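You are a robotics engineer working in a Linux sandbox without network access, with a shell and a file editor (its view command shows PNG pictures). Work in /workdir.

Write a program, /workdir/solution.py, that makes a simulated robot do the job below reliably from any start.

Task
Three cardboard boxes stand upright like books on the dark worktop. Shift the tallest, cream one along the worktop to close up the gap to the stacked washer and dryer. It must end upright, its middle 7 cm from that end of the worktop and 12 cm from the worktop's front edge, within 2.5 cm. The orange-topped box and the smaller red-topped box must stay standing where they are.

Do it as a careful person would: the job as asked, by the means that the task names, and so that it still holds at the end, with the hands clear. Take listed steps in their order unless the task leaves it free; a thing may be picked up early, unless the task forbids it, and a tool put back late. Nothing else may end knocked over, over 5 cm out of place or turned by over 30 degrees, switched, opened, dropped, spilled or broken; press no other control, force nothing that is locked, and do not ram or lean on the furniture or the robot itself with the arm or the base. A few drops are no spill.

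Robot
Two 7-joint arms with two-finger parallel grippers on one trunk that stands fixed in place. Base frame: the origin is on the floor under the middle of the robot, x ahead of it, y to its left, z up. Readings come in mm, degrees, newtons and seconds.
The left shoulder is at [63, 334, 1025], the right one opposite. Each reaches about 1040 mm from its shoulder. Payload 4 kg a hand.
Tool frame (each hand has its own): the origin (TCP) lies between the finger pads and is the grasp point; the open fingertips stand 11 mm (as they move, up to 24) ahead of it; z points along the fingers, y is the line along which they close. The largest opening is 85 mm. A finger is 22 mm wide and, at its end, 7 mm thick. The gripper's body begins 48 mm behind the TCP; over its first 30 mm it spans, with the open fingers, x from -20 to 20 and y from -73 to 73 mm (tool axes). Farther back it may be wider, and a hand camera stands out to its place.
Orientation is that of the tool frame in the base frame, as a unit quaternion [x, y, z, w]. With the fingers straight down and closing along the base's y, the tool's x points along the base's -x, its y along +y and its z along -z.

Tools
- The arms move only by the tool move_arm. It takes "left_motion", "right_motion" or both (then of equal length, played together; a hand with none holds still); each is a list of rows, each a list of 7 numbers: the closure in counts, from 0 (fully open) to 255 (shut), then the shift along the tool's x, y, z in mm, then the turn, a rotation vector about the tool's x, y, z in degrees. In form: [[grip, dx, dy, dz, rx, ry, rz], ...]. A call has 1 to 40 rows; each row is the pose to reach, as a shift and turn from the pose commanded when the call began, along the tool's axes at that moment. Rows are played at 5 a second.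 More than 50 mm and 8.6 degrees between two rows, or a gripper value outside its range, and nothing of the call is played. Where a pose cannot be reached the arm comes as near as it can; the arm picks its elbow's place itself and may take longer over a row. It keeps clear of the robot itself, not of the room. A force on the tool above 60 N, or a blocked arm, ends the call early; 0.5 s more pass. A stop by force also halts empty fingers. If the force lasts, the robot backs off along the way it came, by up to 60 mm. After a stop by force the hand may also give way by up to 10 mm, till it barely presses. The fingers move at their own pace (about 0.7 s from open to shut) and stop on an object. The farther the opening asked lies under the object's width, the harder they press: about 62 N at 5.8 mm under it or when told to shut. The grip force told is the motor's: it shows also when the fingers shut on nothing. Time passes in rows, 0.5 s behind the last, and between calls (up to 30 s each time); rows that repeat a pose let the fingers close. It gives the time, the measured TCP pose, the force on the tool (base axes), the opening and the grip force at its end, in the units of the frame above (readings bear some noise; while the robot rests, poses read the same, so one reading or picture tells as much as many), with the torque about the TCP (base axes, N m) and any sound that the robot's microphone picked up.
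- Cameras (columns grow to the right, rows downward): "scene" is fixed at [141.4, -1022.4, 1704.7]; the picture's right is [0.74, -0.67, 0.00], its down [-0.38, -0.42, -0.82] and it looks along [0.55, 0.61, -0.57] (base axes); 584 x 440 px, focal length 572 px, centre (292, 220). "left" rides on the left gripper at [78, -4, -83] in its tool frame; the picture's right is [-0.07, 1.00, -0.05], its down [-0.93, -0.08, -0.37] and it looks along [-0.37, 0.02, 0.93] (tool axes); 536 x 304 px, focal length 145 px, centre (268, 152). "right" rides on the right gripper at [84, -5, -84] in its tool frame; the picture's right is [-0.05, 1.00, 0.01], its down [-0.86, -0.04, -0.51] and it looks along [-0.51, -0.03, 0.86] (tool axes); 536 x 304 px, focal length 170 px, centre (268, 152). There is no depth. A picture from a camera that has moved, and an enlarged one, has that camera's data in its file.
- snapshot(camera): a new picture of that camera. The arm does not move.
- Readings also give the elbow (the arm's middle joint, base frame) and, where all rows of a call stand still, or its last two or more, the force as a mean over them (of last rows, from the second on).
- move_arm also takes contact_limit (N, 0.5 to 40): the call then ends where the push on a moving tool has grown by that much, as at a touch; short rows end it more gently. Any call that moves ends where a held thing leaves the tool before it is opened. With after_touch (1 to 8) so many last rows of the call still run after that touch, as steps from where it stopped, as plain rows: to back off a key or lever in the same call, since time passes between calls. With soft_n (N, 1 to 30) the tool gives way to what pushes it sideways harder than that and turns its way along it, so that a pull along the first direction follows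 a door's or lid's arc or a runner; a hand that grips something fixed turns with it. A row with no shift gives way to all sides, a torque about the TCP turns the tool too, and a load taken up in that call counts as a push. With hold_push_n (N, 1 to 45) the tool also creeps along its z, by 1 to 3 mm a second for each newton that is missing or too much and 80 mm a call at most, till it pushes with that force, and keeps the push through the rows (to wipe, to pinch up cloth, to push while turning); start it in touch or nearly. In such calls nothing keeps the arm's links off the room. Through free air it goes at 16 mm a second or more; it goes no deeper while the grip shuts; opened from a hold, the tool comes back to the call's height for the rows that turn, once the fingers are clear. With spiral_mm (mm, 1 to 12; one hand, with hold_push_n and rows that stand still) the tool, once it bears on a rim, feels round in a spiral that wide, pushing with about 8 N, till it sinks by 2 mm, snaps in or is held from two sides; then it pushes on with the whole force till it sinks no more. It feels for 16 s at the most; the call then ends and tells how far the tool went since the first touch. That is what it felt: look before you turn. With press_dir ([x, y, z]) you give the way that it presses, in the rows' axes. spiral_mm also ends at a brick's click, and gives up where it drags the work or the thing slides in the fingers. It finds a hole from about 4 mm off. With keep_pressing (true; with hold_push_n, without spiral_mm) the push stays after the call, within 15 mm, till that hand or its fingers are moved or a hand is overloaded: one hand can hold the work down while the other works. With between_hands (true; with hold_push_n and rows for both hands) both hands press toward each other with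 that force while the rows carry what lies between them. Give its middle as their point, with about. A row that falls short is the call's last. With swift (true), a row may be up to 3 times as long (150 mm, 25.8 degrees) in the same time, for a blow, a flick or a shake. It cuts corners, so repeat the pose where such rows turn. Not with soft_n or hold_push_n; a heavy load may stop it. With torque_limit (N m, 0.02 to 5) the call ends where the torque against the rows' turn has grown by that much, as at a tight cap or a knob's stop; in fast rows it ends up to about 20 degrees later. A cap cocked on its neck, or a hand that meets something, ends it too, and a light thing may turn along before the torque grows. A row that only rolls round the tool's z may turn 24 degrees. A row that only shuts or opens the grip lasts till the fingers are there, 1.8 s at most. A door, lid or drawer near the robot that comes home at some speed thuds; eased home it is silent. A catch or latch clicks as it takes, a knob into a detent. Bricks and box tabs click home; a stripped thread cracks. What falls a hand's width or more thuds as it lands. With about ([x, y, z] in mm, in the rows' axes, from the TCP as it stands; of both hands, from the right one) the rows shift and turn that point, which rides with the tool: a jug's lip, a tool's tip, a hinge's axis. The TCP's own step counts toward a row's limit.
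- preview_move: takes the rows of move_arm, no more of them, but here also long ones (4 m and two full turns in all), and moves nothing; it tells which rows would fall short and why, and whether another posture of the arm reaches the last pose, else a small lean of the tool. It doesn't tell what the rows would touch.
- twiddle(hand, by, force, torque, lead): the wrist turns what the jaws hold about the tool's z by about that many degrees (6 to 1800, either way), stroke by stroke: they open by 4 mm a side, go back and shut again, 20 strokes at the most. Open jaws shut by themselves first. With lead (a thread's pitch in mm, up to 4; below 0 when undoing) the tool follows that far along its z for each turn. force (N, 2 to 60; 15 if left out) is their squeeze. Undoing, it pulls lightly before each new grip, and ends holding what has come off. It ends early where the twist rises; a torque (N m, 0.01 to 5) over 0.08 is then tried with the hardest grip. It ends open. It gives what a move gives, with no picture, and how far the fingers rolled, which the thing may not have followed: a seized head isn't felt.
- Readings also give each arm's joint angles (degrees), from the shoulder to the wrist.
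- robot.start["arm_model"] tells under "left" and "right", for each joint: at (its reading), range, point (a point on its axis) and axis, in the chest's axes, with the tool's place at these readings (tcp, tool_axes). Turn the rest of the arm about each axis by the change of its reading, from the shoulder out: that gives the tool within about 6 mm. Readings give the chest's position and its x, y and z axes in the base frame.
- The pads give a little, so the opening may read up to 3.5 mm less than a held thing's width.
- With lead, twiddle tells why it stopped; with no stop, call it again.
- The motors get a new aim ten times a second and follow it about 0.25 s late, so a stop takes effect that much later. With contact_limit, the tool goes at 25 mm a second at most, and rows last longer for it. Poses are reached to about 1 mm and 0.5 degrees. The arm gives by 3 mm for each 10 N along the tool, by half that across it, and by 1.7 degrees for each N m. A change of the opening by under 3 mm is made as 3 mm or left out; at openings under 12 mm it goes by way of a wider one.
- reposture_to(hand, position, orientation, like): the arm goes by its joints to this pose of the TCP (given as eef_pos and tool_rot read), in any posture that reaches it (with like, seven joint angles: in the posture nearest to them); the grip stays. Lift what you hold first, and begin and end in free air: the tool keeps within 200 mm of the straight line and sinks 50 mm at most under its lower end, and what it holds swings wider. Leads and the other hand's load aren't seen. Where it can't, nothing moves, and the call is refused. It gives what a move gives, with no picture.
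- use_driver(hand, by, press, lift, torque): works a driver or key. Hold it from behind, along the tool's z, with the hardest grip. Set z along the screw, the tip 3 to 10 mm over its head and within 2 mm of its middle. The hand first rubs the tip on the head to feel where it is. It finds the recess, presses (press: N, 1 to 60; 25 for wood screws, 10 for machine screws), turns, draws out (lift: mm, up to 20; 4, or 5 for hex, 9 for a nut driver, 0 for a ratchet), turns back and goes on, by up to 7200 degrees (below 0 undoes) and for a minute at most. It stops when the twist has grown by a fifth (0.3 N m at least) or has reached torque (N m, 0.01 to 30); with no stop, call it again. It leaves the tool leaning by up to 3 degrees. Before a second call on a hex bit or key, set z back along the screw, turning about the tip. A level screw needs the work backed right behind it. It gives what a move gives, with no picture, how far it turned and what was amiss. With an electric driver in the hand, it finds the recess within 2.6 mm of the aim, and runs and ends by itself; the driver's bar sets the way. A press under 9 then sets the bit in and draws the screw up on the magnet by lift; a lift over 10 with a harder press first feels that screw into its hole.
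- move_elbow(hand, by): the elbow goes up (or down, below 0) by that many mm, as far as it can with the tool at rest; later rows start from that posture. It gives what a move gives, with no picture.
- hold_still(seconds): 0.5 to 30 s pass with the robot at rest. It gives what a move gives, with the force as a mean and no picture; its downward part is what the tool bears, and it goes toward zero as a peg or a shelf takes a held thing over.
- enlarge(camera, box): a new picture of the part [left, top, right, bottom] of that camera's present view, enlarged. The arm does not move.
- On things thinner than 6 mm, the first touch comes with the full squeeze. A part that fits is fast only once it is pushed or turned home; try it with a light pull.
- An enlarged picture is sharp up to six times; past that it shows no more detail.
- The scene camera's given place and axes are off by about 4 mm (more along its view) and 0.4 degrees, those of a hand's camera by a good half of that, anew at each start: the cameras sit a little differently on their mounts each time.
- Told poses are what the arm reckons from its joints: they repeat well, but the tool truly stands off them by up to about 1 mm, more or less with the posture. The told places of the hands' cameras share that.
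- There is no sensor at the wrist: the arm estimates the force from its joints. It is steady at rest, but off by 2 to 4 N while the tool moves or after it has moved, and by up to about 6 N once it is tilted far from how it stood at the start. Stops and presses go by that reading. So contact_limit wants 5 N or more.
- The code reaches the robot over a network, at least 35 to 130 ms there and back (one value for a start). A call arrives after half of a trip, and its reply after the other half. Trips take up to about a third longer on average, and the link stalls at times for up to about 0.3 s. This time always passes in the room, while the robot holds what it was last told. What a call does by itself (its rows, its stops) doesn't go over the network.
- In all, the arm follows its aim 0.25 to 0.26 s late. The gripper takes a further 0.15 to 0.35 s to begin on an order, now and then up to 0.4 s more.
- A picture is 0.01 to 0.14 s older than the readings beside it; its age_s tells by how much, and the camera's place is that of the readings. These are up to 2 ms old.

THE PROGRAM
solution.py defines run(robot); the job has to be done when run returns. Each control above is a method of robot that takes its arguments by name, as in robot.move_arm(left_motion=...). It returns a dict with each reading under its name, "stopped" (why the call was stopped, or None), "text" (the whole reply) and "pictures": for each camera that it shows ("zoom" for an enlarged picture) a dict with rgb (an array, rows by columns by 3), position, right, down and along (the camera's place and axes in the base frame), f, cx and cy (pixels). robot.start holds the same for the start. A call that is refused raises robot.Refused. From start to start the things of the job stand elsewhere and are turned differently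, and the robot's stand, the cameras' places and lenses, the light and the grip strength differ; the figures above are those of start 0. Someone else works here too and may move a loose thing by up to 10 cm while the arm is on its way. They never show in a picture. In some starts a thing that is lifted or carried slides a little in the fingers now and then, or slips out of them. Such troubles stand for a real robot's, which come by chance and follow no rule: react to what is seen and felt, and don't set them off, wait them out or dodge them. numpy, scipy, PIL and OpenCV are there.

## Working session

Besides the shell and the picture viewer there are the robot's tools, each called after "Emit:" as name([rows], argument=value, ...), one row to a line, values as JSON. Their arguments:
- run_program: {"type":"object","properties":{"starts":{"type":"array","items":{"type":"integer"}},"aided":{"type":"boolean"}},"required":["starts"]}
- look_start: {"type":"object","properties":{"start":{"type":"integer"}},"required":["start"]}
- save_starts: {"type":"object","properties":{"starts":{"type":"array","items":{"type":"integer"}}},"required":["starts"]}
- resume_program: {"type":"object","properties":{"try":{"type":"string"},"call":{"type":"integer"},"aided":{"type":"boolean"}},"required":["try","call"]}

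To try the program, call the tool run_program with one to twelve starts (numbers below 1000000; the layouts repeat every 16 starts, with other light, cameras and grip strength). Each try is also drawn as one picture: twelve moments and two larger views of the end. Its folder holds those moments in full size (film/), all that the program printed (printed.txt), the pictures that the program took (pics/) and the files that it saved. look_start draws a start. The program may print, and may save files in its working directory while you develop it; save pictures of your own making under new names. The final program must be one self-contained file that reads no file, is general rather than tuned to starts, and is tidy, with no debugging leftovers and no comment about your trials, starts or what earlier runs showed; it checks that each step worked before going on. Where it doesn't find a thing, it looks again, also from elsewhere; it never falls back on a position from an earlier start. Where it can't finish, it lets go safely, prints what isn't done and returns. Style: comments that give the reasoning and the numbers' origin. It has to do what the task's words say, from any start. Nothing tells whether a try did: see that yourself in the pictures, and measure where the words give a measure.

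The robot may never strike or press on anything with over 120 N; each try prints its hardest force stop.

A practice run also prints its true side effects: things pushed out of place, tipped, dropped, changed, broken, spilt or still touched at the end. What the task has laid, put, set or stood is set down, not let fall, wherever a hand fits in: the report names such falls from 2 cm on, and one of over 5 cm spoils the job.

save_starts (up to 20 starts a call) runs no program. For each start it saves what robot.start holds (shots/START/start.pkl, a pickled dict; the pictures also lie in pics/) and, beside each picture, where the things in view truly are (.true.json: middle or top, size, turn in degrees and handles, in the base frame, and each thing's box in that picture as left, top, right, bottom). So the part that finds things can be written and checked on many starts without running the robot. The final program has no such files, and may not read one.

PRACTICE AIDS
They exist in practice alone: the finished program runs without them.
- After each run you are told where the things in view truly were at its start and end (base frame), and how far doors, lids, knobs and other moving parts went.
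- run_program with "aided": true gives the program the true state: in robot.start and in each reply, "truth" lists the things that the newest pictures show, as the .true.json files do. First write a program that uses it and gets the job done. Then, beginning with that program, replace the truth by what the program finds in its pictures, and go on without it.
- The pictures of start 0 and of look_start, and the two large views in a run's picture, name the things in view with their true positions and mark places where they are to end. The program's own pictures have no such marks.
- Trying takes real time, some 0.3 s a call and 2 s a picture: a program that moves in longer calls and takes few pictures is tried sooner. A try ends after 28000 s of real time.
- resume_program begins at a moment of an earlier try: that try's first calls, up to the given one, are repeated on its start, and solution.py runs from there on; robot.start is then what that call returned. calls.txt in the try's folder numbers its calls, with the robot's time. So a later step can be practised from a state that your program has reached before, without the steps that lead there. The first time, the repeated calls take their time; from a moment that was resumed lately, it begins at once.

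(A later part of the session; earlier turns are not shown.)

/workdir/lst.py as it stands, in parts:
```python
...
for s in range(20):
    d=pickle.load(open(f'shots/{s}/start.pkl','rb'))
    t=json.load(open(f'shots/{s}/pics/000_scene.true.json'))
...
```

View /workdir/pics/m0.png

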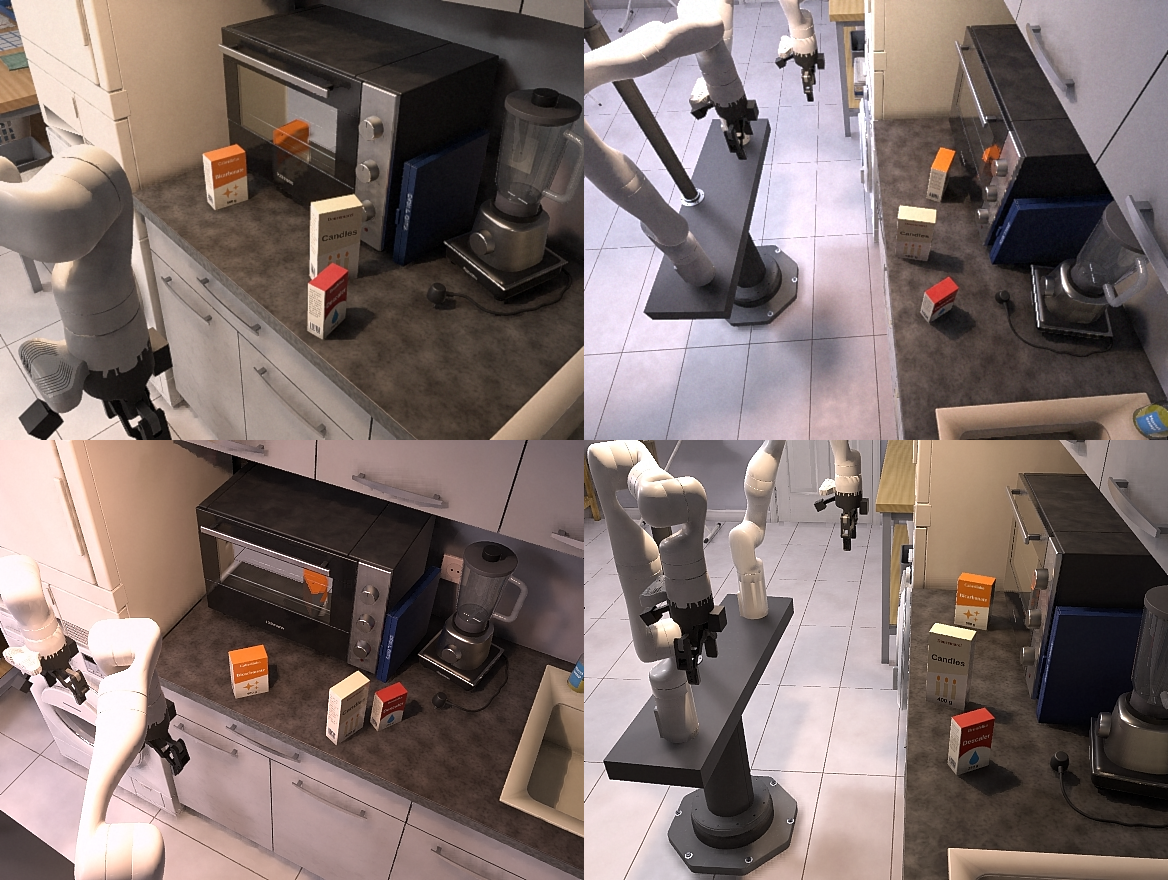

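View /workdir/pics/m4.png

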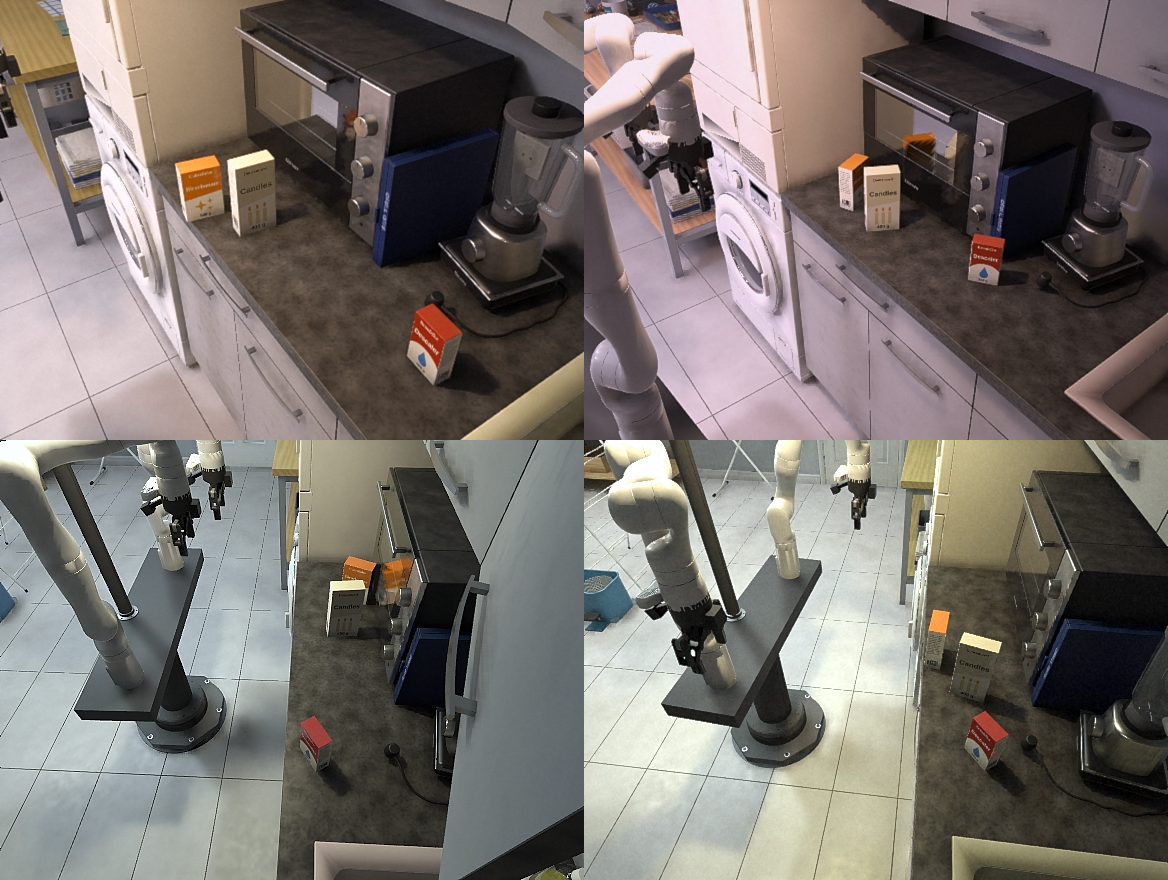

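View /workdir/pics/m8.png

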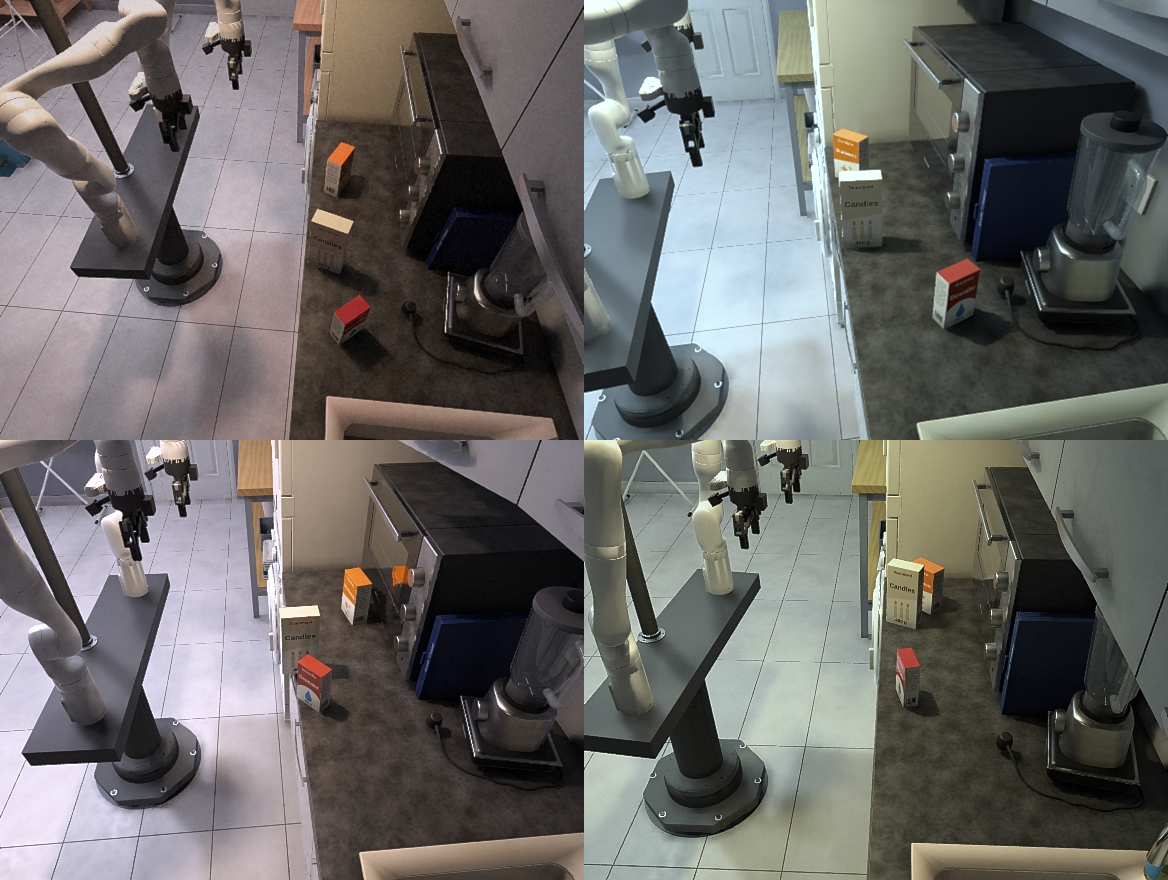

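View /workdir/pics/m12.png

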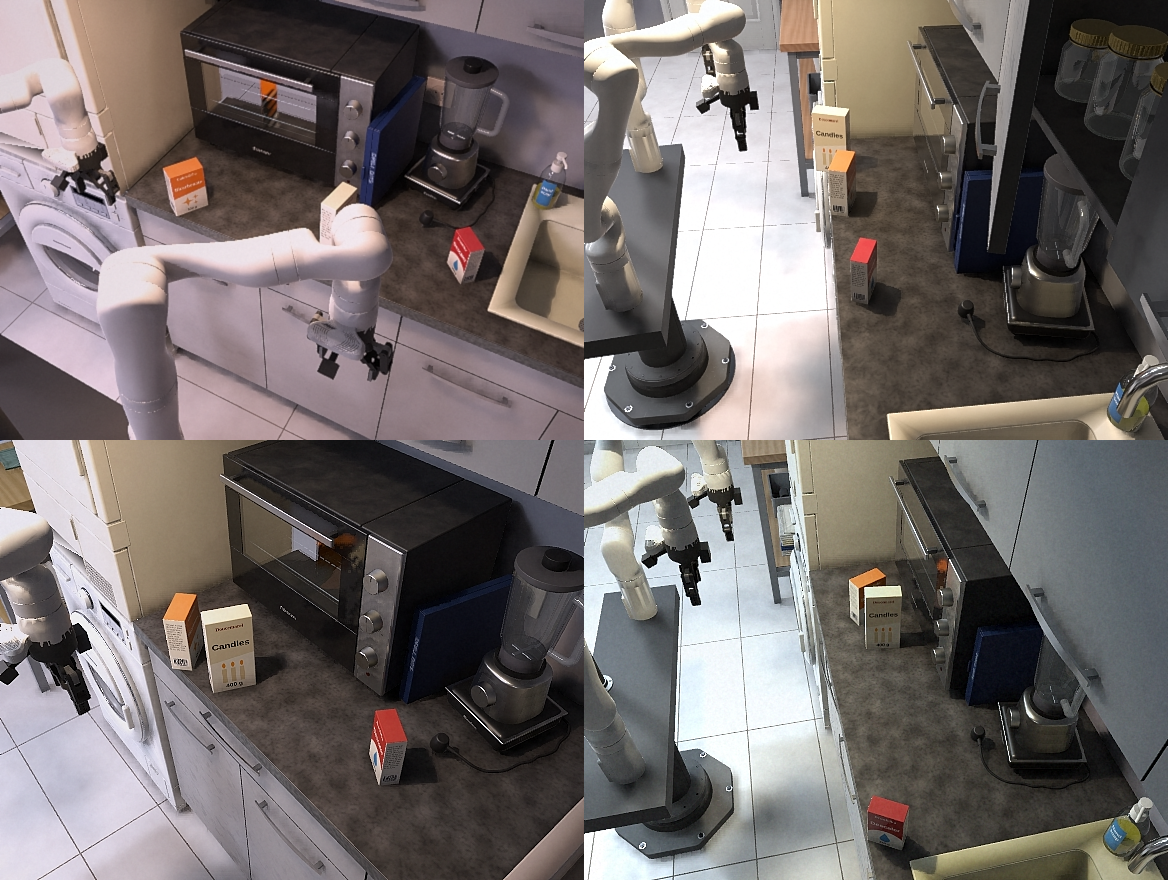

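View /workdir/pics/m16.png

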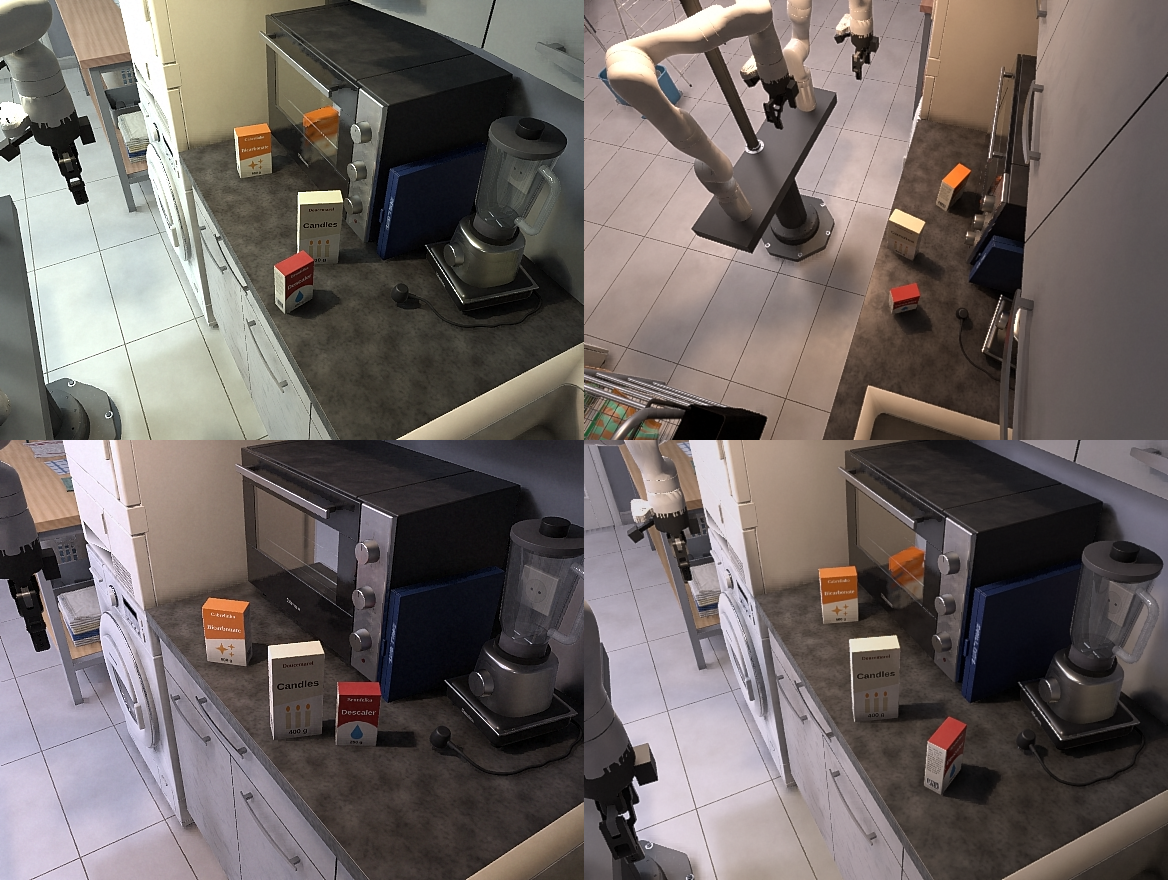

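Emit:
look_start(start=11)

```text
clock: 0.0
left_eef_pos: [402.0, 222.7, 1168.0]
left_tool_rot: [0.0, 1.0, 0.001, 0.0]
left_force: [0.0, 0.0, 0.0]
left_ft_torque: [0.0, 0.0, 0.0]
left_gripper_width: 85.0
left_gripper_force: 0.1
left_joint angles: [-7.0, 7.9, -29.1, 76.6, 4.0, 96.4, 158.5]
left_elbow: [114.1, 342.8, 1442.1]
right_eef_pos: [367.2, -80.9, 1163.4]
right_tool_rot: [-0.001, 1.0, 0.0, 0.0]
right_force: [0.0, 0.0, 0.0]
right_ft_torque: [0.0, 0.0, 0.0]
right_gripper_width: 85.0
right_gripper_force: 0.2
right_joint angles: [38.3, 11.4, -0.7, 72.1, 0.1, 96.5, 141.1]
right_elbow: [128.9, -282.9, 1437.1]
chest position: [-0.1, 0.2, 1024.6]
chest axes: [[1.0, 0.0002, 0.0], [-0.0002, 1.0, 0.0], [0.0, 0.0, 1.0]]
pictures: runs/002_start11/pics/000_scene.png, runs/002_start11/pics/000_right.png, runs/002_start11/pics/000_left.png
```

Emit:
look_start(start=29)

```text
clock: 0.0
left_eef_pos: [429.9, 163.7, 1132.5]
left_tool_rot: [0.0, 1.0, 0.0, 0.0]
left_force: [0.0, 0.0, 0.0]
left_ft_torque: [0.0, 0.0, 0.0]
left_gripper_width: 85.2
left_gripper_force: 0.1
left_joint angles: [-3.3, 16.0, -38.3, 75.4, 9.8, 91.9, 146.4]
left_elbow: [171.8, 343.0, 1430.2]
right_eef_pos: [425.8, -171.7, 1109.0]
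right_tool_rot: [0.001, 1.0, -0.001, -0.001]
right_force: [0.0, 0.0, 0.0]
right_ft_torque: [0.0, 0.0, 0.0]
right_gripper_width: 85.2
right_gripper_force: 0.1
right_joint angles: [-13.7, 18.2, -52.0, 80.3, 14.2, 88.4, 142.6]
right_elbow: [181.1, -367.3, 1426.0]
chest position: [-0.1, -0.0, 1024.8]
chest axes: [[1.0, -0.0001, 0.0], [0.0001, 1.0, 0.0], [0.0, 0.0, 1.0]]
pictures: runs/003_start29/pics/000_scene.png, runs/003_start29/pics/000_right.png, runs/003_start29/pics/000_left.png
```

View /workdir/runs/002_start11/pics/000_scene.png

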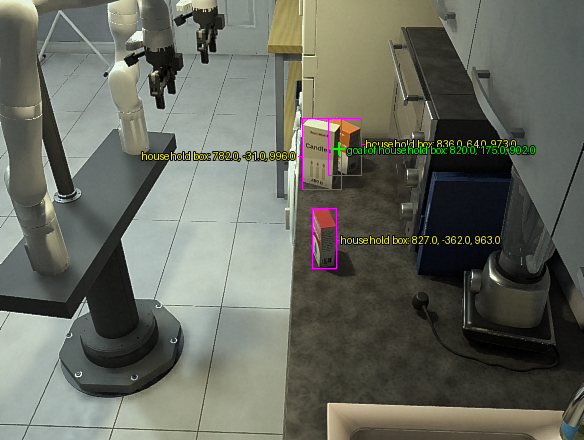

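View /workdir/runs/003_start29/pics/000_scene.png

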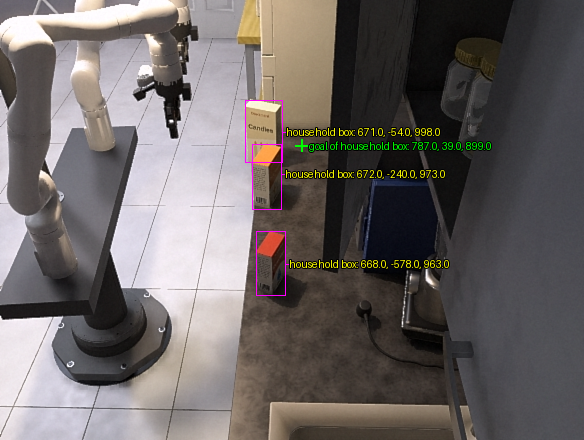

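```bash
cd /workdir; cat > lay.py <<'E'
import json,pickle,numpy as np,cv2,glob
from PIL import Image
def things(s):
    out={}
    for f in glob.glob(f'shots/{s}/pics/*.true.json'):
        for th in json.load(open(f))['things']:
            out[(th['name'],tuple(th.get('centre',th.get('top'))))]=th
    return list(out.values())
def frame(T):
    w=[t for t in T if t['name']=='dark worktop']
    if not w: return None
    w=w[0]; a=np.radians(w['yaw']+90)
    n=np.array([np.cos(a),np.sin(a)]);u=np.array([-n[1],n[0]])
    c=np.array(w['top'][:2])
    return c,n,u,w['top'][2],np.degrees(a)
def proj(p,P):
    d=P-p['position']; z=d@p['along']
    return np.stack([p['cx']+p['f']*(d@p['right'])/z,p['cy']+p['f']*(d@p['down'])/z],-1)
if __name__=='__main__':
  tiles=[]
  for s in range(16):
    T=things(s); F=frame(T)
    if F is None: print(s,'no worktop'); continue
    c,n,u,z,a=F
    corner=c+530*u-130*n
    B=sorted([t for t in T if t['name']=='household box'],key=lambda t:-t['size'][2])
    print(s,'corner',corner.round(),'yaw',round(a),z,[ (round((np.array(b['centre'][:2])-corner)@n),round((np.array(b['centre'][:2])-corner)@u),round((b['yaw']-a+90)%180-90)) for b in B],[(round((np.array(b['centre'][:2])-corner)@n),round((np.array(b['centre'][:2])-corner)@u)) for b in T if 'power' in b['name']], set(t['name'] for t in T)-{'household box','dark worktop','washing machine power button','washing machine start button'})
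    p=pickle.load(open(f'shots/{s}/start.pkl','rb'))['pictures']['scene']
    A,Bq=np.meshgrid(np.arange(-60,440,2.),np.arange(100,-900,-2.))
    P=np.concatenate([corner+A[...,None]*n+Bq[...,None]*u,np.full(A.shape+(1,),z)],-1)
    uv=proj(p,P).astype(np.float32)-0.5
    im=cv2.remap(p['rgb'],uv[...,0],uv[...,1],cv2.INTER_LINEAR)
    im=(255*(im/255.)**0.6).astype(np.uint8)
    im[::4,30]=(0,255,0); im[50,::4]=(0,255,0); im[::4,30+140]=(0,255,255)
    cv2.putText(im,str(s),(5,20),0,0.7,(255,0,0),2)
    tiles.append(im)
  Image.fromarray(np.vstack([np.hstack([tiles[i] for i in (0,1,2,3,4)]),np.hstack([tiles[i] for i in (6,8,11,12,13)])])).save('pics/ortho.png')
E
python3 lay.py
```

```text
0 corner [681. 204.] yaw -2 904.0 [(167, -584, -21), (166, -196, -9), (60, -678, 11)] [] set()
1 corner [644. 240.] yaw 3 909.0 [(71, -605, -13), (185, -370, 64), (112, -788, 29)] [(-8, 60)] set()
2 corner [648. 226.] yaw 4 902.0 [(80, -617, -22), (83, -327, -45), (161, -699, -34)] [] set()
3 no worktop
4 corner [717. 184.] yaw 0 914.0 [(113, -380, -5), (34, -267, -10), (180, -893, 87)] [(-12, 59)] set()
5 corner [737. 136.] yaw -5 904.0 [(137, -335, -29), (150, -184, 22), (203, -672, -55)] [] set()
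6 corner [631. 145.] yaw -1 901.0 [(155, -385, 6), (210, -210, -24), (68, -827, -57)] [(-4, 60)] set()
7 no worktop
8 corner [734. 161.] yaw -3 899.0 [(60, -666, -19), (85, -357, 64), (117, -866, 40)] [] set()
9 corner [729. 180.] yaw -5 904.0 [(52, -541, -5), (64, -227, -45), (199, -812, 22)] [] set()
10 corner [667. 175.] yaw 1 904.0 [(8, -516, 2), (204, -289, -78), (34, -640, -48)] [] set()
11 corner [697. 233.] yaw 6 902.0 [(57, -271, -23), (120, -182, -44), (67, -605, -75)] [(-12, 59)] set()
12 corner [620. 249.] yaw 2 906.0 [(90, -622, -10), (48, -191, -34), (158, -935, 43)] [(-2, 61)] set()
13 corner [670. 119.] yaw -5 899.0 [(16, -173, -20), (34, -358, 72), (59, -695, 68)] [] set()
14 corner [709. 200.] yaw -1 904.0 [(68, -350, -23), (36, -207, 42), (160, -739, 59)] [] set()
15 corner [645. 215.] yaw 0 915.0 [(159, -383, -8), (142, -258, 23), (39, -965, -30)] [(-7, 60)] set()
```

View /workdir/pics/ortho.png

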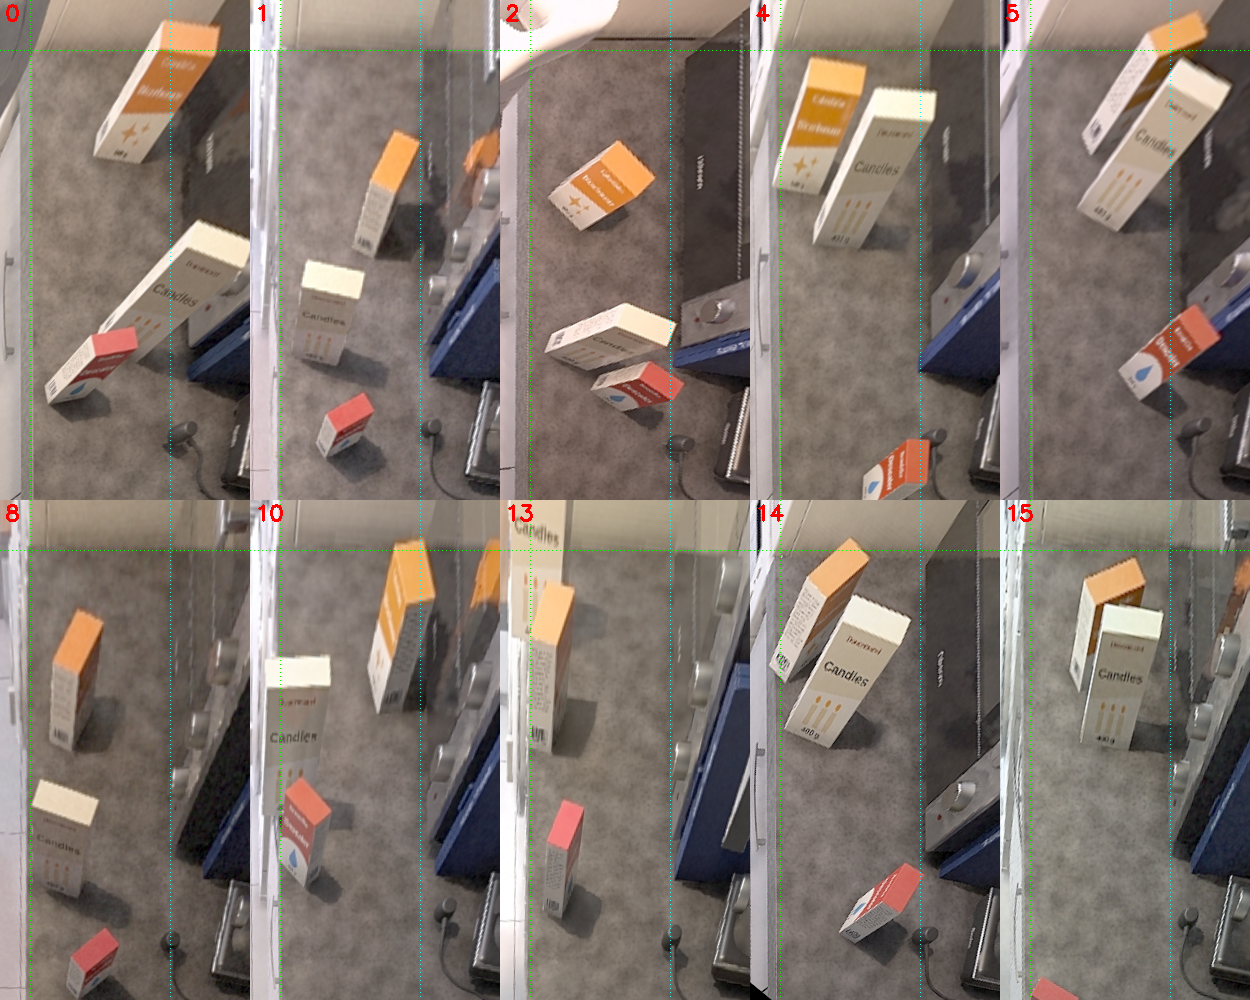

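```bash
cd /workdir; cat > kin.py <<'E'
import numpy as np,pickle
from scipy.spatial.transform import Rotation as R
from scipy.optimize import least_squares
M=pickle.load(open('shots/0/start.pkl','rb'))['arm_model']
CH=np.array([0,0,1024.8])
def fk(q,h='right'):
    m=M[h]; A=np.eye(3); t=np.zeros(3); pts=[]
    for i in range(7):
        p=np.array(m['point'][i]); pts.append(A@p+t+CH)
        r=R.from_rotvec(np.array(m['axis'][i])*np.radians(q[i]-m['at'][i])).as_matrix()
        t=t+A@(p-r@p); A=A@r
    return A@np.array(m['tcp'])+t+CH, A@np.array(m['tool_axes']).T, np.array(pts)
def tool(yaw,pitch):
    a,b=np.radians([yaw,pitch])
    z=np.array([np.cos(a)*np.cos(b),np.sin(a)*np.cos(b),-np.sin(b)]); y=np.array([np.sin(a),-np.cos(a),0])
    return np.stack([np.cross(y,z),y,z],1)
def ik(p,Rm,q0,h='right'):
    rg=np.array(M[h]['range'])
    def f(q):
        P,A,_=fk(q,h); return np.r_[P-p,300*R.from_matrix(A@Rm.T).as_rotvec(),0.01*(q-q0)]
    r=least_squares(f,q0,bounds=(rg[:,0],rg[:,1])); return r.x,np.linalg.norm(r.fun[:6])
if __name__=='__main__':
    q0=np.array([0,30,0,80,0,20,0.])
    for p,yaw,pi in [((480,-300,1230),0,40),((480,-600,1230),0,40),((480,0,1230),0,40),((650,0,1200),15,60),((700,0,1200),15,60),((800,130,1070),20,30),((800,130,1070),0,30),((800,130,1070),20,45),((830,180,1070),20,40),((960,0,1070),0,30),((960,0,1070),20,30),((960,0,1070),20,20),((830,-200,1070),-34,30),((670,-50,1070),-25,30),((780,-30,1070),-25,30),((780,-30,1070),-25,15),((680,-340,1070),0,30),((760,-600,1070),-22,30),((600,-340,1070),0,30)]:
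        q,e=ik(np.array(p),tool(yaw,pi),q0); P=fk(q)[2]
        print(p,yaw,pi,q.round(),round(e,1),'elbow',P[3].round(),'wrist',P[5].round())
E
python3 kin.py
cat > solution.py <<'E'
import numpy as np, pickle, time
from scipy.spatial.transform import Rotation as R, Slerp
def tool(yaw,pitch):
    a,b=np.radians([yaw,pitch])
    z=np.array([np.cos(a)*np.cos(b),np.sin(a)*np.cos(b),-np.sin(b)]); y=np.array([np.sin(a),-np.cos(a),0])
    return np.stack([np.cross(y,z),y,z],1)
def rows(r,h,p,Rm,grip=0):
    p0=np.array(r[h+'_eef_pos']);R0=R.from_quat(r[h+'_tool_rot']).as_matrix()
    if Rm is None: Rm=R0
    d=R0.T@(np.array(p)-p0); w=R.from_matrix(R0.T@Rm).as_rotvec(degrees=True)
    n=int(max(np.linalg.norm(d)/40,np.linalg.norm(w)/7))+1
    return [[grip,*(d*k/n),*(w*k/n)] for k in list(range(1,n+1))+[n]]
def run(robot):
    r=robot.start; out=[r]
    r=robot.move_arm(left_motion=rows(r,'left',(330,480,1180),None)); print(r['text'], list(r['pictures']), r.keys())
    r=robot.reposture_to(hand='right',position=[430,-330,1230],orientation=list(R.from_matrix(tool(0,45)).as_quat()),like=[0,0,0,90,0,45,0]); print(r['text'])
    for p,yaw,pi in [((480,-550,1230),0,40),((480,-280,1230),0,40),((480,0,1230),0,40),((650,-20,1200),15,60)]:
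        r=robot.move_arm(right_motion=rows(r,'right',p,tool(yaw,pi))); print(r['text']); out.append(r)
        z=robot.enlarge(camera='right',box=[0,0,536,304]); print(z['text'],{k:(v['rgb'].shape,v['f'],v['cx'],v['cy']) for k,v in z['pictures'].items()}); out.append(z)
    for b in ([134,0,402,200],[134,0,434,300],[200,50,260,150]):
        z=robot.enlarge(camera='right',box=b); print(z['text'],{k:(v['rgb'].shape,v['f'],v['cx'],v['cy']) for k,v in z['pictures'].items()}); out.append(z)
    z=robot.snapshot(camera='right'); print(z['text'],z.keys())
    print(robot.preview_move(right_motion=[[0,0,0,100,0,0,0],[0,0,0,700,0,0,0]]))
    pickle.dump(out,open('out.pkl','wb'))
E
```

```text
(480, -300, 1230) 0 40 [ -2. -18.  -7. 107.   3.  41.  -7.] 0.0 elbow [ -70. -331. 1425.] wrist [ 243. -300. 1429.]
(480, -600, 1230) 0 40 [-31.   1.  26.  92. -46.  63.  70.] 0.0 elbow [  66. -341. 1445.] wrist [ 243. -600. 1429.]
(480, 0, 1230) 0 40 [ 49.   9. -14.  83.  50.  68. -74.] 0.0 elbow [ 108. -284. 1440.] wrist [ 243.   -0. 1429.]
(650, 0, 1200) 15 60 [ 34.  32.   1.  41.   8.  78. -18.] 0.0 elbow [ 251. -209. 1380.] wrist [ 501.  -40. 1468.]
(700, 0, 1200) 15 60 [ 31.  43.   3.  22.   5.  86. -13.] 0.0 elbow [ 307. -187. 1334.] wrist [ 551.  -40. 1468.]
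(800, 130, 1070) 20 30 [ 47.  48.  23.  59.   4.  17. -23.] 0.0 elbow [ 280. -105. 1304.] wrist [ 548.   38. 1225.]
(800, 130, 1070) 0 30 [ 55.  57.  35.  42.  17.  40. -56.] 0.0 elbow [ 270.  -42. 1249.] wrist [ 532.  130. 1225.]
(800, 130, 1070) 20 45 [ 37.  55.   7.  31.   7.  51. -18.] 0.0 elbow [ 338. -125. 1265.] wrist [ 595.   55. 1289.]
(830, 180, 1070) 20 40 [ 39.  69.  29.   2. -14.  61. -19.] 1.3 elbow [ 373.  -89. 1170.] wrist [ 606.   98. 1268.]
(960, 0, 1070) 0 30 [ 29.  73.  77.   2. -47.  53. -33.] 3.9 elbow [ 419. -142. 1140.] wrist [ 688.   -3. 1222.]
(960, 0, 1070) 20 30 [20. 63. -0. 24.  1. 32. -0.] 0.0 elbow [ 416. -206. 1213.] wrist [ 708.  -92. 1225.]
(960, 0, 1070) 20 20 [20. 59. -0. 43.  1.  8. -1.] 0.0 elbow [ 400. -211. 1242.] wrist [ 687. -100. 1176.]
(830, -200, 1070) -34 30 [ 47.  53.  49.  59.  16.  43. -68.] 0.0 elbow [ 299.  -87. 1272.] wrist [ 608.  -50. 1225.]
(670, -50, 1070) -25 30 [ 79.  49.  64.  80.  14.  40. -73.] 0.0 elbow [ 132.  -17. 1297.] wrist [ 427.   63. 1225.]
(780, -30, 1070) -25 30 [ 58.  55.  45.  53.  21.  51. -72.] 0.0 elbow [ 252.  -42. 1265.] wrist [ 537.   83. 1225.]
(780, -30, 1070) -25 15 [ 70.  67.  71.  64.  11.  37. -78.] 0.0 elbow [ 203.   32. 1185.] wrist [ 509.   96. 1150.]
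(680, -340, 1070) 0 30 [ -5.  16.  -4. 115.   3. -11.  -1.] 0.0 elbow [ 174. -345. 1430.] wrist [ 412. -340. 1225.]
(760, -600, 1070) -22 30 [-19.  30.   2.  91.  -0.  -1.  -1.] 0.0 elbow [ 260. -405. 1388.] wrist [ 511. -500. 1225.]
(600, -340, 1070) 0 30 [ -6.   6.  -4. 128.   7. -14.  -5.] 0.0 elbow [ 106. -340. 1443.] wrist [ 332. -340. 1225.]
```

Emit:
run_program(starts=[0], aided=true)

```text
start 0: the program ran to its end; ended at 21 s after 15 calls; force stops 0; side effects: none; picture: runs/004_start0/film.png
truly, at the start (base frame, mm): household box middle [827.0, -385.0, 997.0], turned -23.0 degrees; dark worktop top [792.0, -330.0, 904.0], turned -92.0 degrees; household box middle [840.0, 3.0, 974.0], turned 169.0 degrees; household box middle [717.0, -475.0, 964.0], turned -171.0 degrees
truly, at the end (base frame, mm): household box middle [827.0, -385.0, 997.0], turned -23.0 degrees; dark worktop top [792.0, -330.0, 904.0], turned -92.0 degrees; household box middle [840.0, 3.0, 974.0], turned 169.0 degrees; household box middle [717.0, -475.0, 964.0], turned -171.0 degrees; mini oven door middle [946.0, -99.0, 1116.0], turned to 0.0 degrees (shut 0.0, open 86.0); tumble dryer door middle [693.0, 531.0, 1379.0], turned to 0.0 degrees (shut 0.0, open 115.0); tumble dryer condenser door middle [696.0, 643.0, 991.0], turned to 0.0 degrees (shut 0.0, open 110.0); mini oven temperature dial middle [920.0, -377.0, 1216.0], turned to 0.0 degrees (shut 0.0, open 240.0)
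truly, parts that move: tumble dryer door turns from 0 (shut) to 115 (open) degrees: 0 at the start, 0 to 0 on the way, 0 at the end; tumble dryer condenser door turns from 0 (shut) to 110 (open) degrees: 0 at the start, 0 to 0 on the way, 0 at the end; mini oven door turns from 0 (shut) to 86 (open) degrees: 0 at the start, 0 to 0 on the way, 0 at the end; mini oven temperature dial turns from 0 (shut) to 240 (open) degrees: 0 at the start, 0 to 0 on the way, 0 at the end
1, -71.2, 43.3, 61.8, 89.1, -35.3]
right_elbow: [336.0, -295.9, 1341.0]
right joints allow a turn about the tool's z of: [140.0, -210.0]
chest position: [0.2, -0.3, 1024.8]
chest axes: [[1.0, 0.0, 0.0], [0.0, 1.0, 0.0], [0.0, 0.0, 1.0]]
1.00 times; it has an f, cx and cy of its own {'zoom': ((304, 536, 3), 169.8, 268.0, 152.0)}
1.52 times; it has an f, cx and cy of its own {'zoom': ((304, 536, 3), 258.1, 268.0, 231.0)}
1.01 times; it has an f, cx and cy of its own {'zoom': ((304, 536, 3), 172.1, 264.4, 154.0)}
3.04 times; it has an f, cx and cy of its own {'zoom': ((304, 536, 3), 516.2, 383.5, 310.1)}
taken dict_keys(['stopped', 'text', 'taken', 'truth', 'pictures'])
{'stopped': None, 'text': 'right hand would fall short: row 2 (row 2: joint 4 at its end (1 is at the shoulder); short by 248.0 mm and 0.0 degrees; no clear posture reaches the last pose from here)', 'right hand would fall short': 'row 2 (row 2: joint 4 at its end (1 is at the shoulder); short by 248.0 mm and 0.0 degrees; no clear posture reaches the last pose from here)', 'truth': [{'name': 'household box', 'centre': [827.0, -385.0, 997.0], 'size': [93.0, 42.0, 186.0], 'yaw': -23.0, 'tilt': 0, 'foot_top_z': [904.0, 1090.0]}, {'name': 'dark worktop', 'top': [792.0, -330.0, 904.0], 'size': [940.0, 230.0], 'yaw': -92.0}, {'name': 'household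 box', 'centre': [840.0, 3.0, 974.0], 'size': [93.0, 47.0, 140.0], 'yaw': 169.0, 'tilt': 0, 'foot_top_z': [904.0, 1043.0]}, {'name': 'household box', 'centre': [717.0, -475.0, 964.0], 'size': [74.0, 37.0, 121.0], 'yaw': -171.0, 'tilt': 0, 'foot_top_z': [904.0, 1025.0]}, {'name': 'mini oven door', 'centre': [946.0, -99.0, 1116.0], 'handles': [[911.0, -92.0, 1259.0]], 'moves': 'turns', 'axis': [-0.03, -1.0, 0.0], 'pivot': [947.0, -143.0, 944.0], 'now': 0.0, 'shut_open': [0.0, 86.0]}, {'name': 'tumble dryer door', 'centre': [693.0, 531.0, 1379.0], 'handles': [[669.0, 286.0, 1372.0]], 'moves': 'turns', 'axis': [0.0, 0.0, -1.0], 'pivot': [690.0, 799.0, 872.0], 'now': 0.0, 'shut_open': [0.0, 115.0]}, {'name': 'tumble dryer condenser door', 'centre': [696.0, 643.0, 991.0], 'handles': [[681.0, 477.0, 1052.0]], 'moves': 'turns', 'axis': [0.0, 0.0, -1.0], 'pivot': [695.0, 818.0, 872.0], 'now': 0.0, 'shut_open': [0.0, 110.0]}, {'name': 'mini oven temperature dial', 'centre': [920.0, -377.0, 1216.0], 'handles': [[917.0, -377.0, 1216.0]], 'moves': 'turns', 'axis': [1.0, -0.03, 0.0], 'pivot': [934.0, -377.0, 1216.0], 'now': 0.0, 'shut_open': [0.0, 240.0]}], 'pictures': {}}
```

```bash
cd /workdir; ls runs/004_start0 runs/004_start0/pics; cat runs/004_start0/calls.txt | cut -c1-150; grep -v -E "^left_|^chest|torque|gripper" runs/004_start0/printed.txt | cut -c1-600 | head -42
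```

```text
runs/004_start0:
calls.txt
film
film.png
out.pkl
pics
printed.txt
solution.py

runs/004_start0/pics:
000_left.json
000_left.png
000_right.json
000_right.png
000_scene.json
000_scene.png
005_zoom.json
005_zoom.png
007_zoom.json
007_zoom.png
010_zoom.json
010_zoom.png
012_zoom.json
012_zoom.png
013_zoom.json
013_zoom.png
014_zoom.json
014_zoom.png
015_zoom.json
015_zoom.png
016_right.json
016_right.png
1 3.5 s move_arm
2 10.8 s reposture_to
3 12.8 s move_arm
4 12.8 s enlarge
5 15.0 s move_arm
6 15.1 s enlarge
7 18.5 s move_arm
8 18.6 s enlarge
9 20.4 s move_arm
10 20.4 s enlarge
11 20.5 s enlarge
12 20.6 s enlarge
13 20.7 s enlarge
14 20.7 s snapshot
15 20.8 s preview_move
clock: 3.5
right_eef_pos: [271.0, -606.0, 1135.7]
right_tool_rot: [0.0, 1.0, 0.0, 0.0]
right_force: [-0.3, -0.4, 0.6]
right_joint angles: [-55.4, 4.6, -2.8, 85.3, 0.2, 90.1, -127.4]
right_elbow: [74.1, -360.2, 1443.9]
left joints allow a turn about the tool's z of: [20.0, -360.0]
clock: 10.8
right_eef_pos: [429.9, -330.1, 1230.0]
right_tool_rot: [0.924, 0.0, 0.382, -0.002]
right_force: [1.2, 1.5, 0.9]
right_joint angles: [-2.0, -22.5, -0.5, 106.1, -1.9, 51.5, 2.0]
right_elbow: [-101.9, -330.0, 1412.9]
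clock: 12.8
right_eef_pos: [480.2, -550.3, 1231.0]
right_tool_rot: [0.907, 0.0, 0.422, 0.002]
right_force: [-0.4, 2.6, 0.4]
right_joint angles: [16.9, -10.5, 56.2, 97.8, -28.6, 51.7, 52.6]
right_elbow: [-5.9, -359.0, 1439.1]
right joints allow a turn about the tool's z of: [230.0, -200.0]
1.00 times; it has an f, cx and cy of its own {'zoom': ((304, 536, 3), 169.8, 268.0, 152.0)}
clock: 15.0
right_eef_pos: [479.6, -279.9, 1230.0]
right_tool_rot: [0.906, -0.001, 0.424, 0.0]
right_force: [0.9, 2.1, 1.7]
right_joint angles: [-4.6, -17.7, -12.2, 106.7, 4.8, 40.9, -11.1]
right_elbow: [-69.0, -324.9, 1425.0]
right joints allow a turn about the tool's z of: [230.0, -240.0]
1.00 times; it has an f, cx and cy of its own {'zoom': ((304, 536, 3), 169.8, 268.0, 152.0)}
clock: 18.5
right_eef_pos: [479.7, -0.2, 1229.6]
right_tool_rot: [0.906, 0.001, 0.424, -0.001]
right_force: [1.6, 1.7, 0.5]
right_joint angles: [11.7, 19.8, -70.1, 82.4, 68.3, 82.9, -83.3]
right_elbow: [195.9, -312.1, 1423.0]
right joints allow a turn about the tool's z of: [90.0, -260.0]
1.00 times; it has an f, cx and cy of its own {'zoom': ((304, 536, 3), 169.8, 268.0, 152.0)}
clock: 20.4
right_eef_pos: [649.6, -21.0, 1199.5]
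right_tool_rot: [0.958, 0.126, 0.255, -0.034]
right_force: [1.4, 0.6, 1.6]
right_joint angles: [9.0, 42.1, -71.2, 43.3, 61.8, 89.1, -35.3]
```

View /workdir/runs/004_start0/film.png

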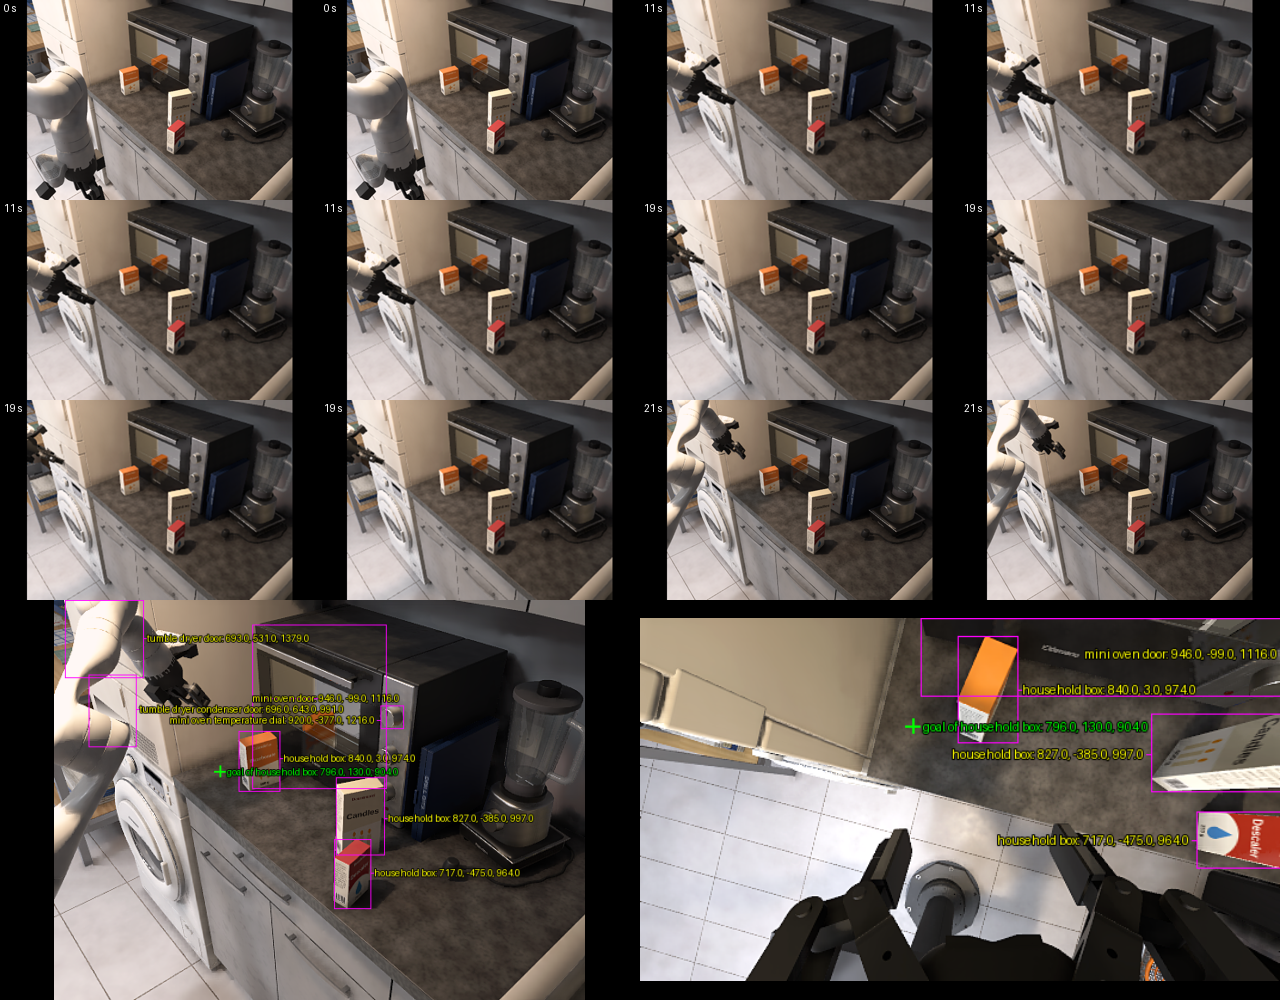

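```bash
cd /workdir; python3 -c "
from PIL import Image; import numpy as np
L=[np.array(Image.open(f'runs/004_start0/pics/{k:03d}_zoom.png').convert('RGB')) for k in (5,7,10,12,13,15)]
Image.fromarray(np.vstack([np.hstack(L[i:i+2]) for i in (0,2,4)])).save('pics/a.png')"
```

```text
(no output)
```

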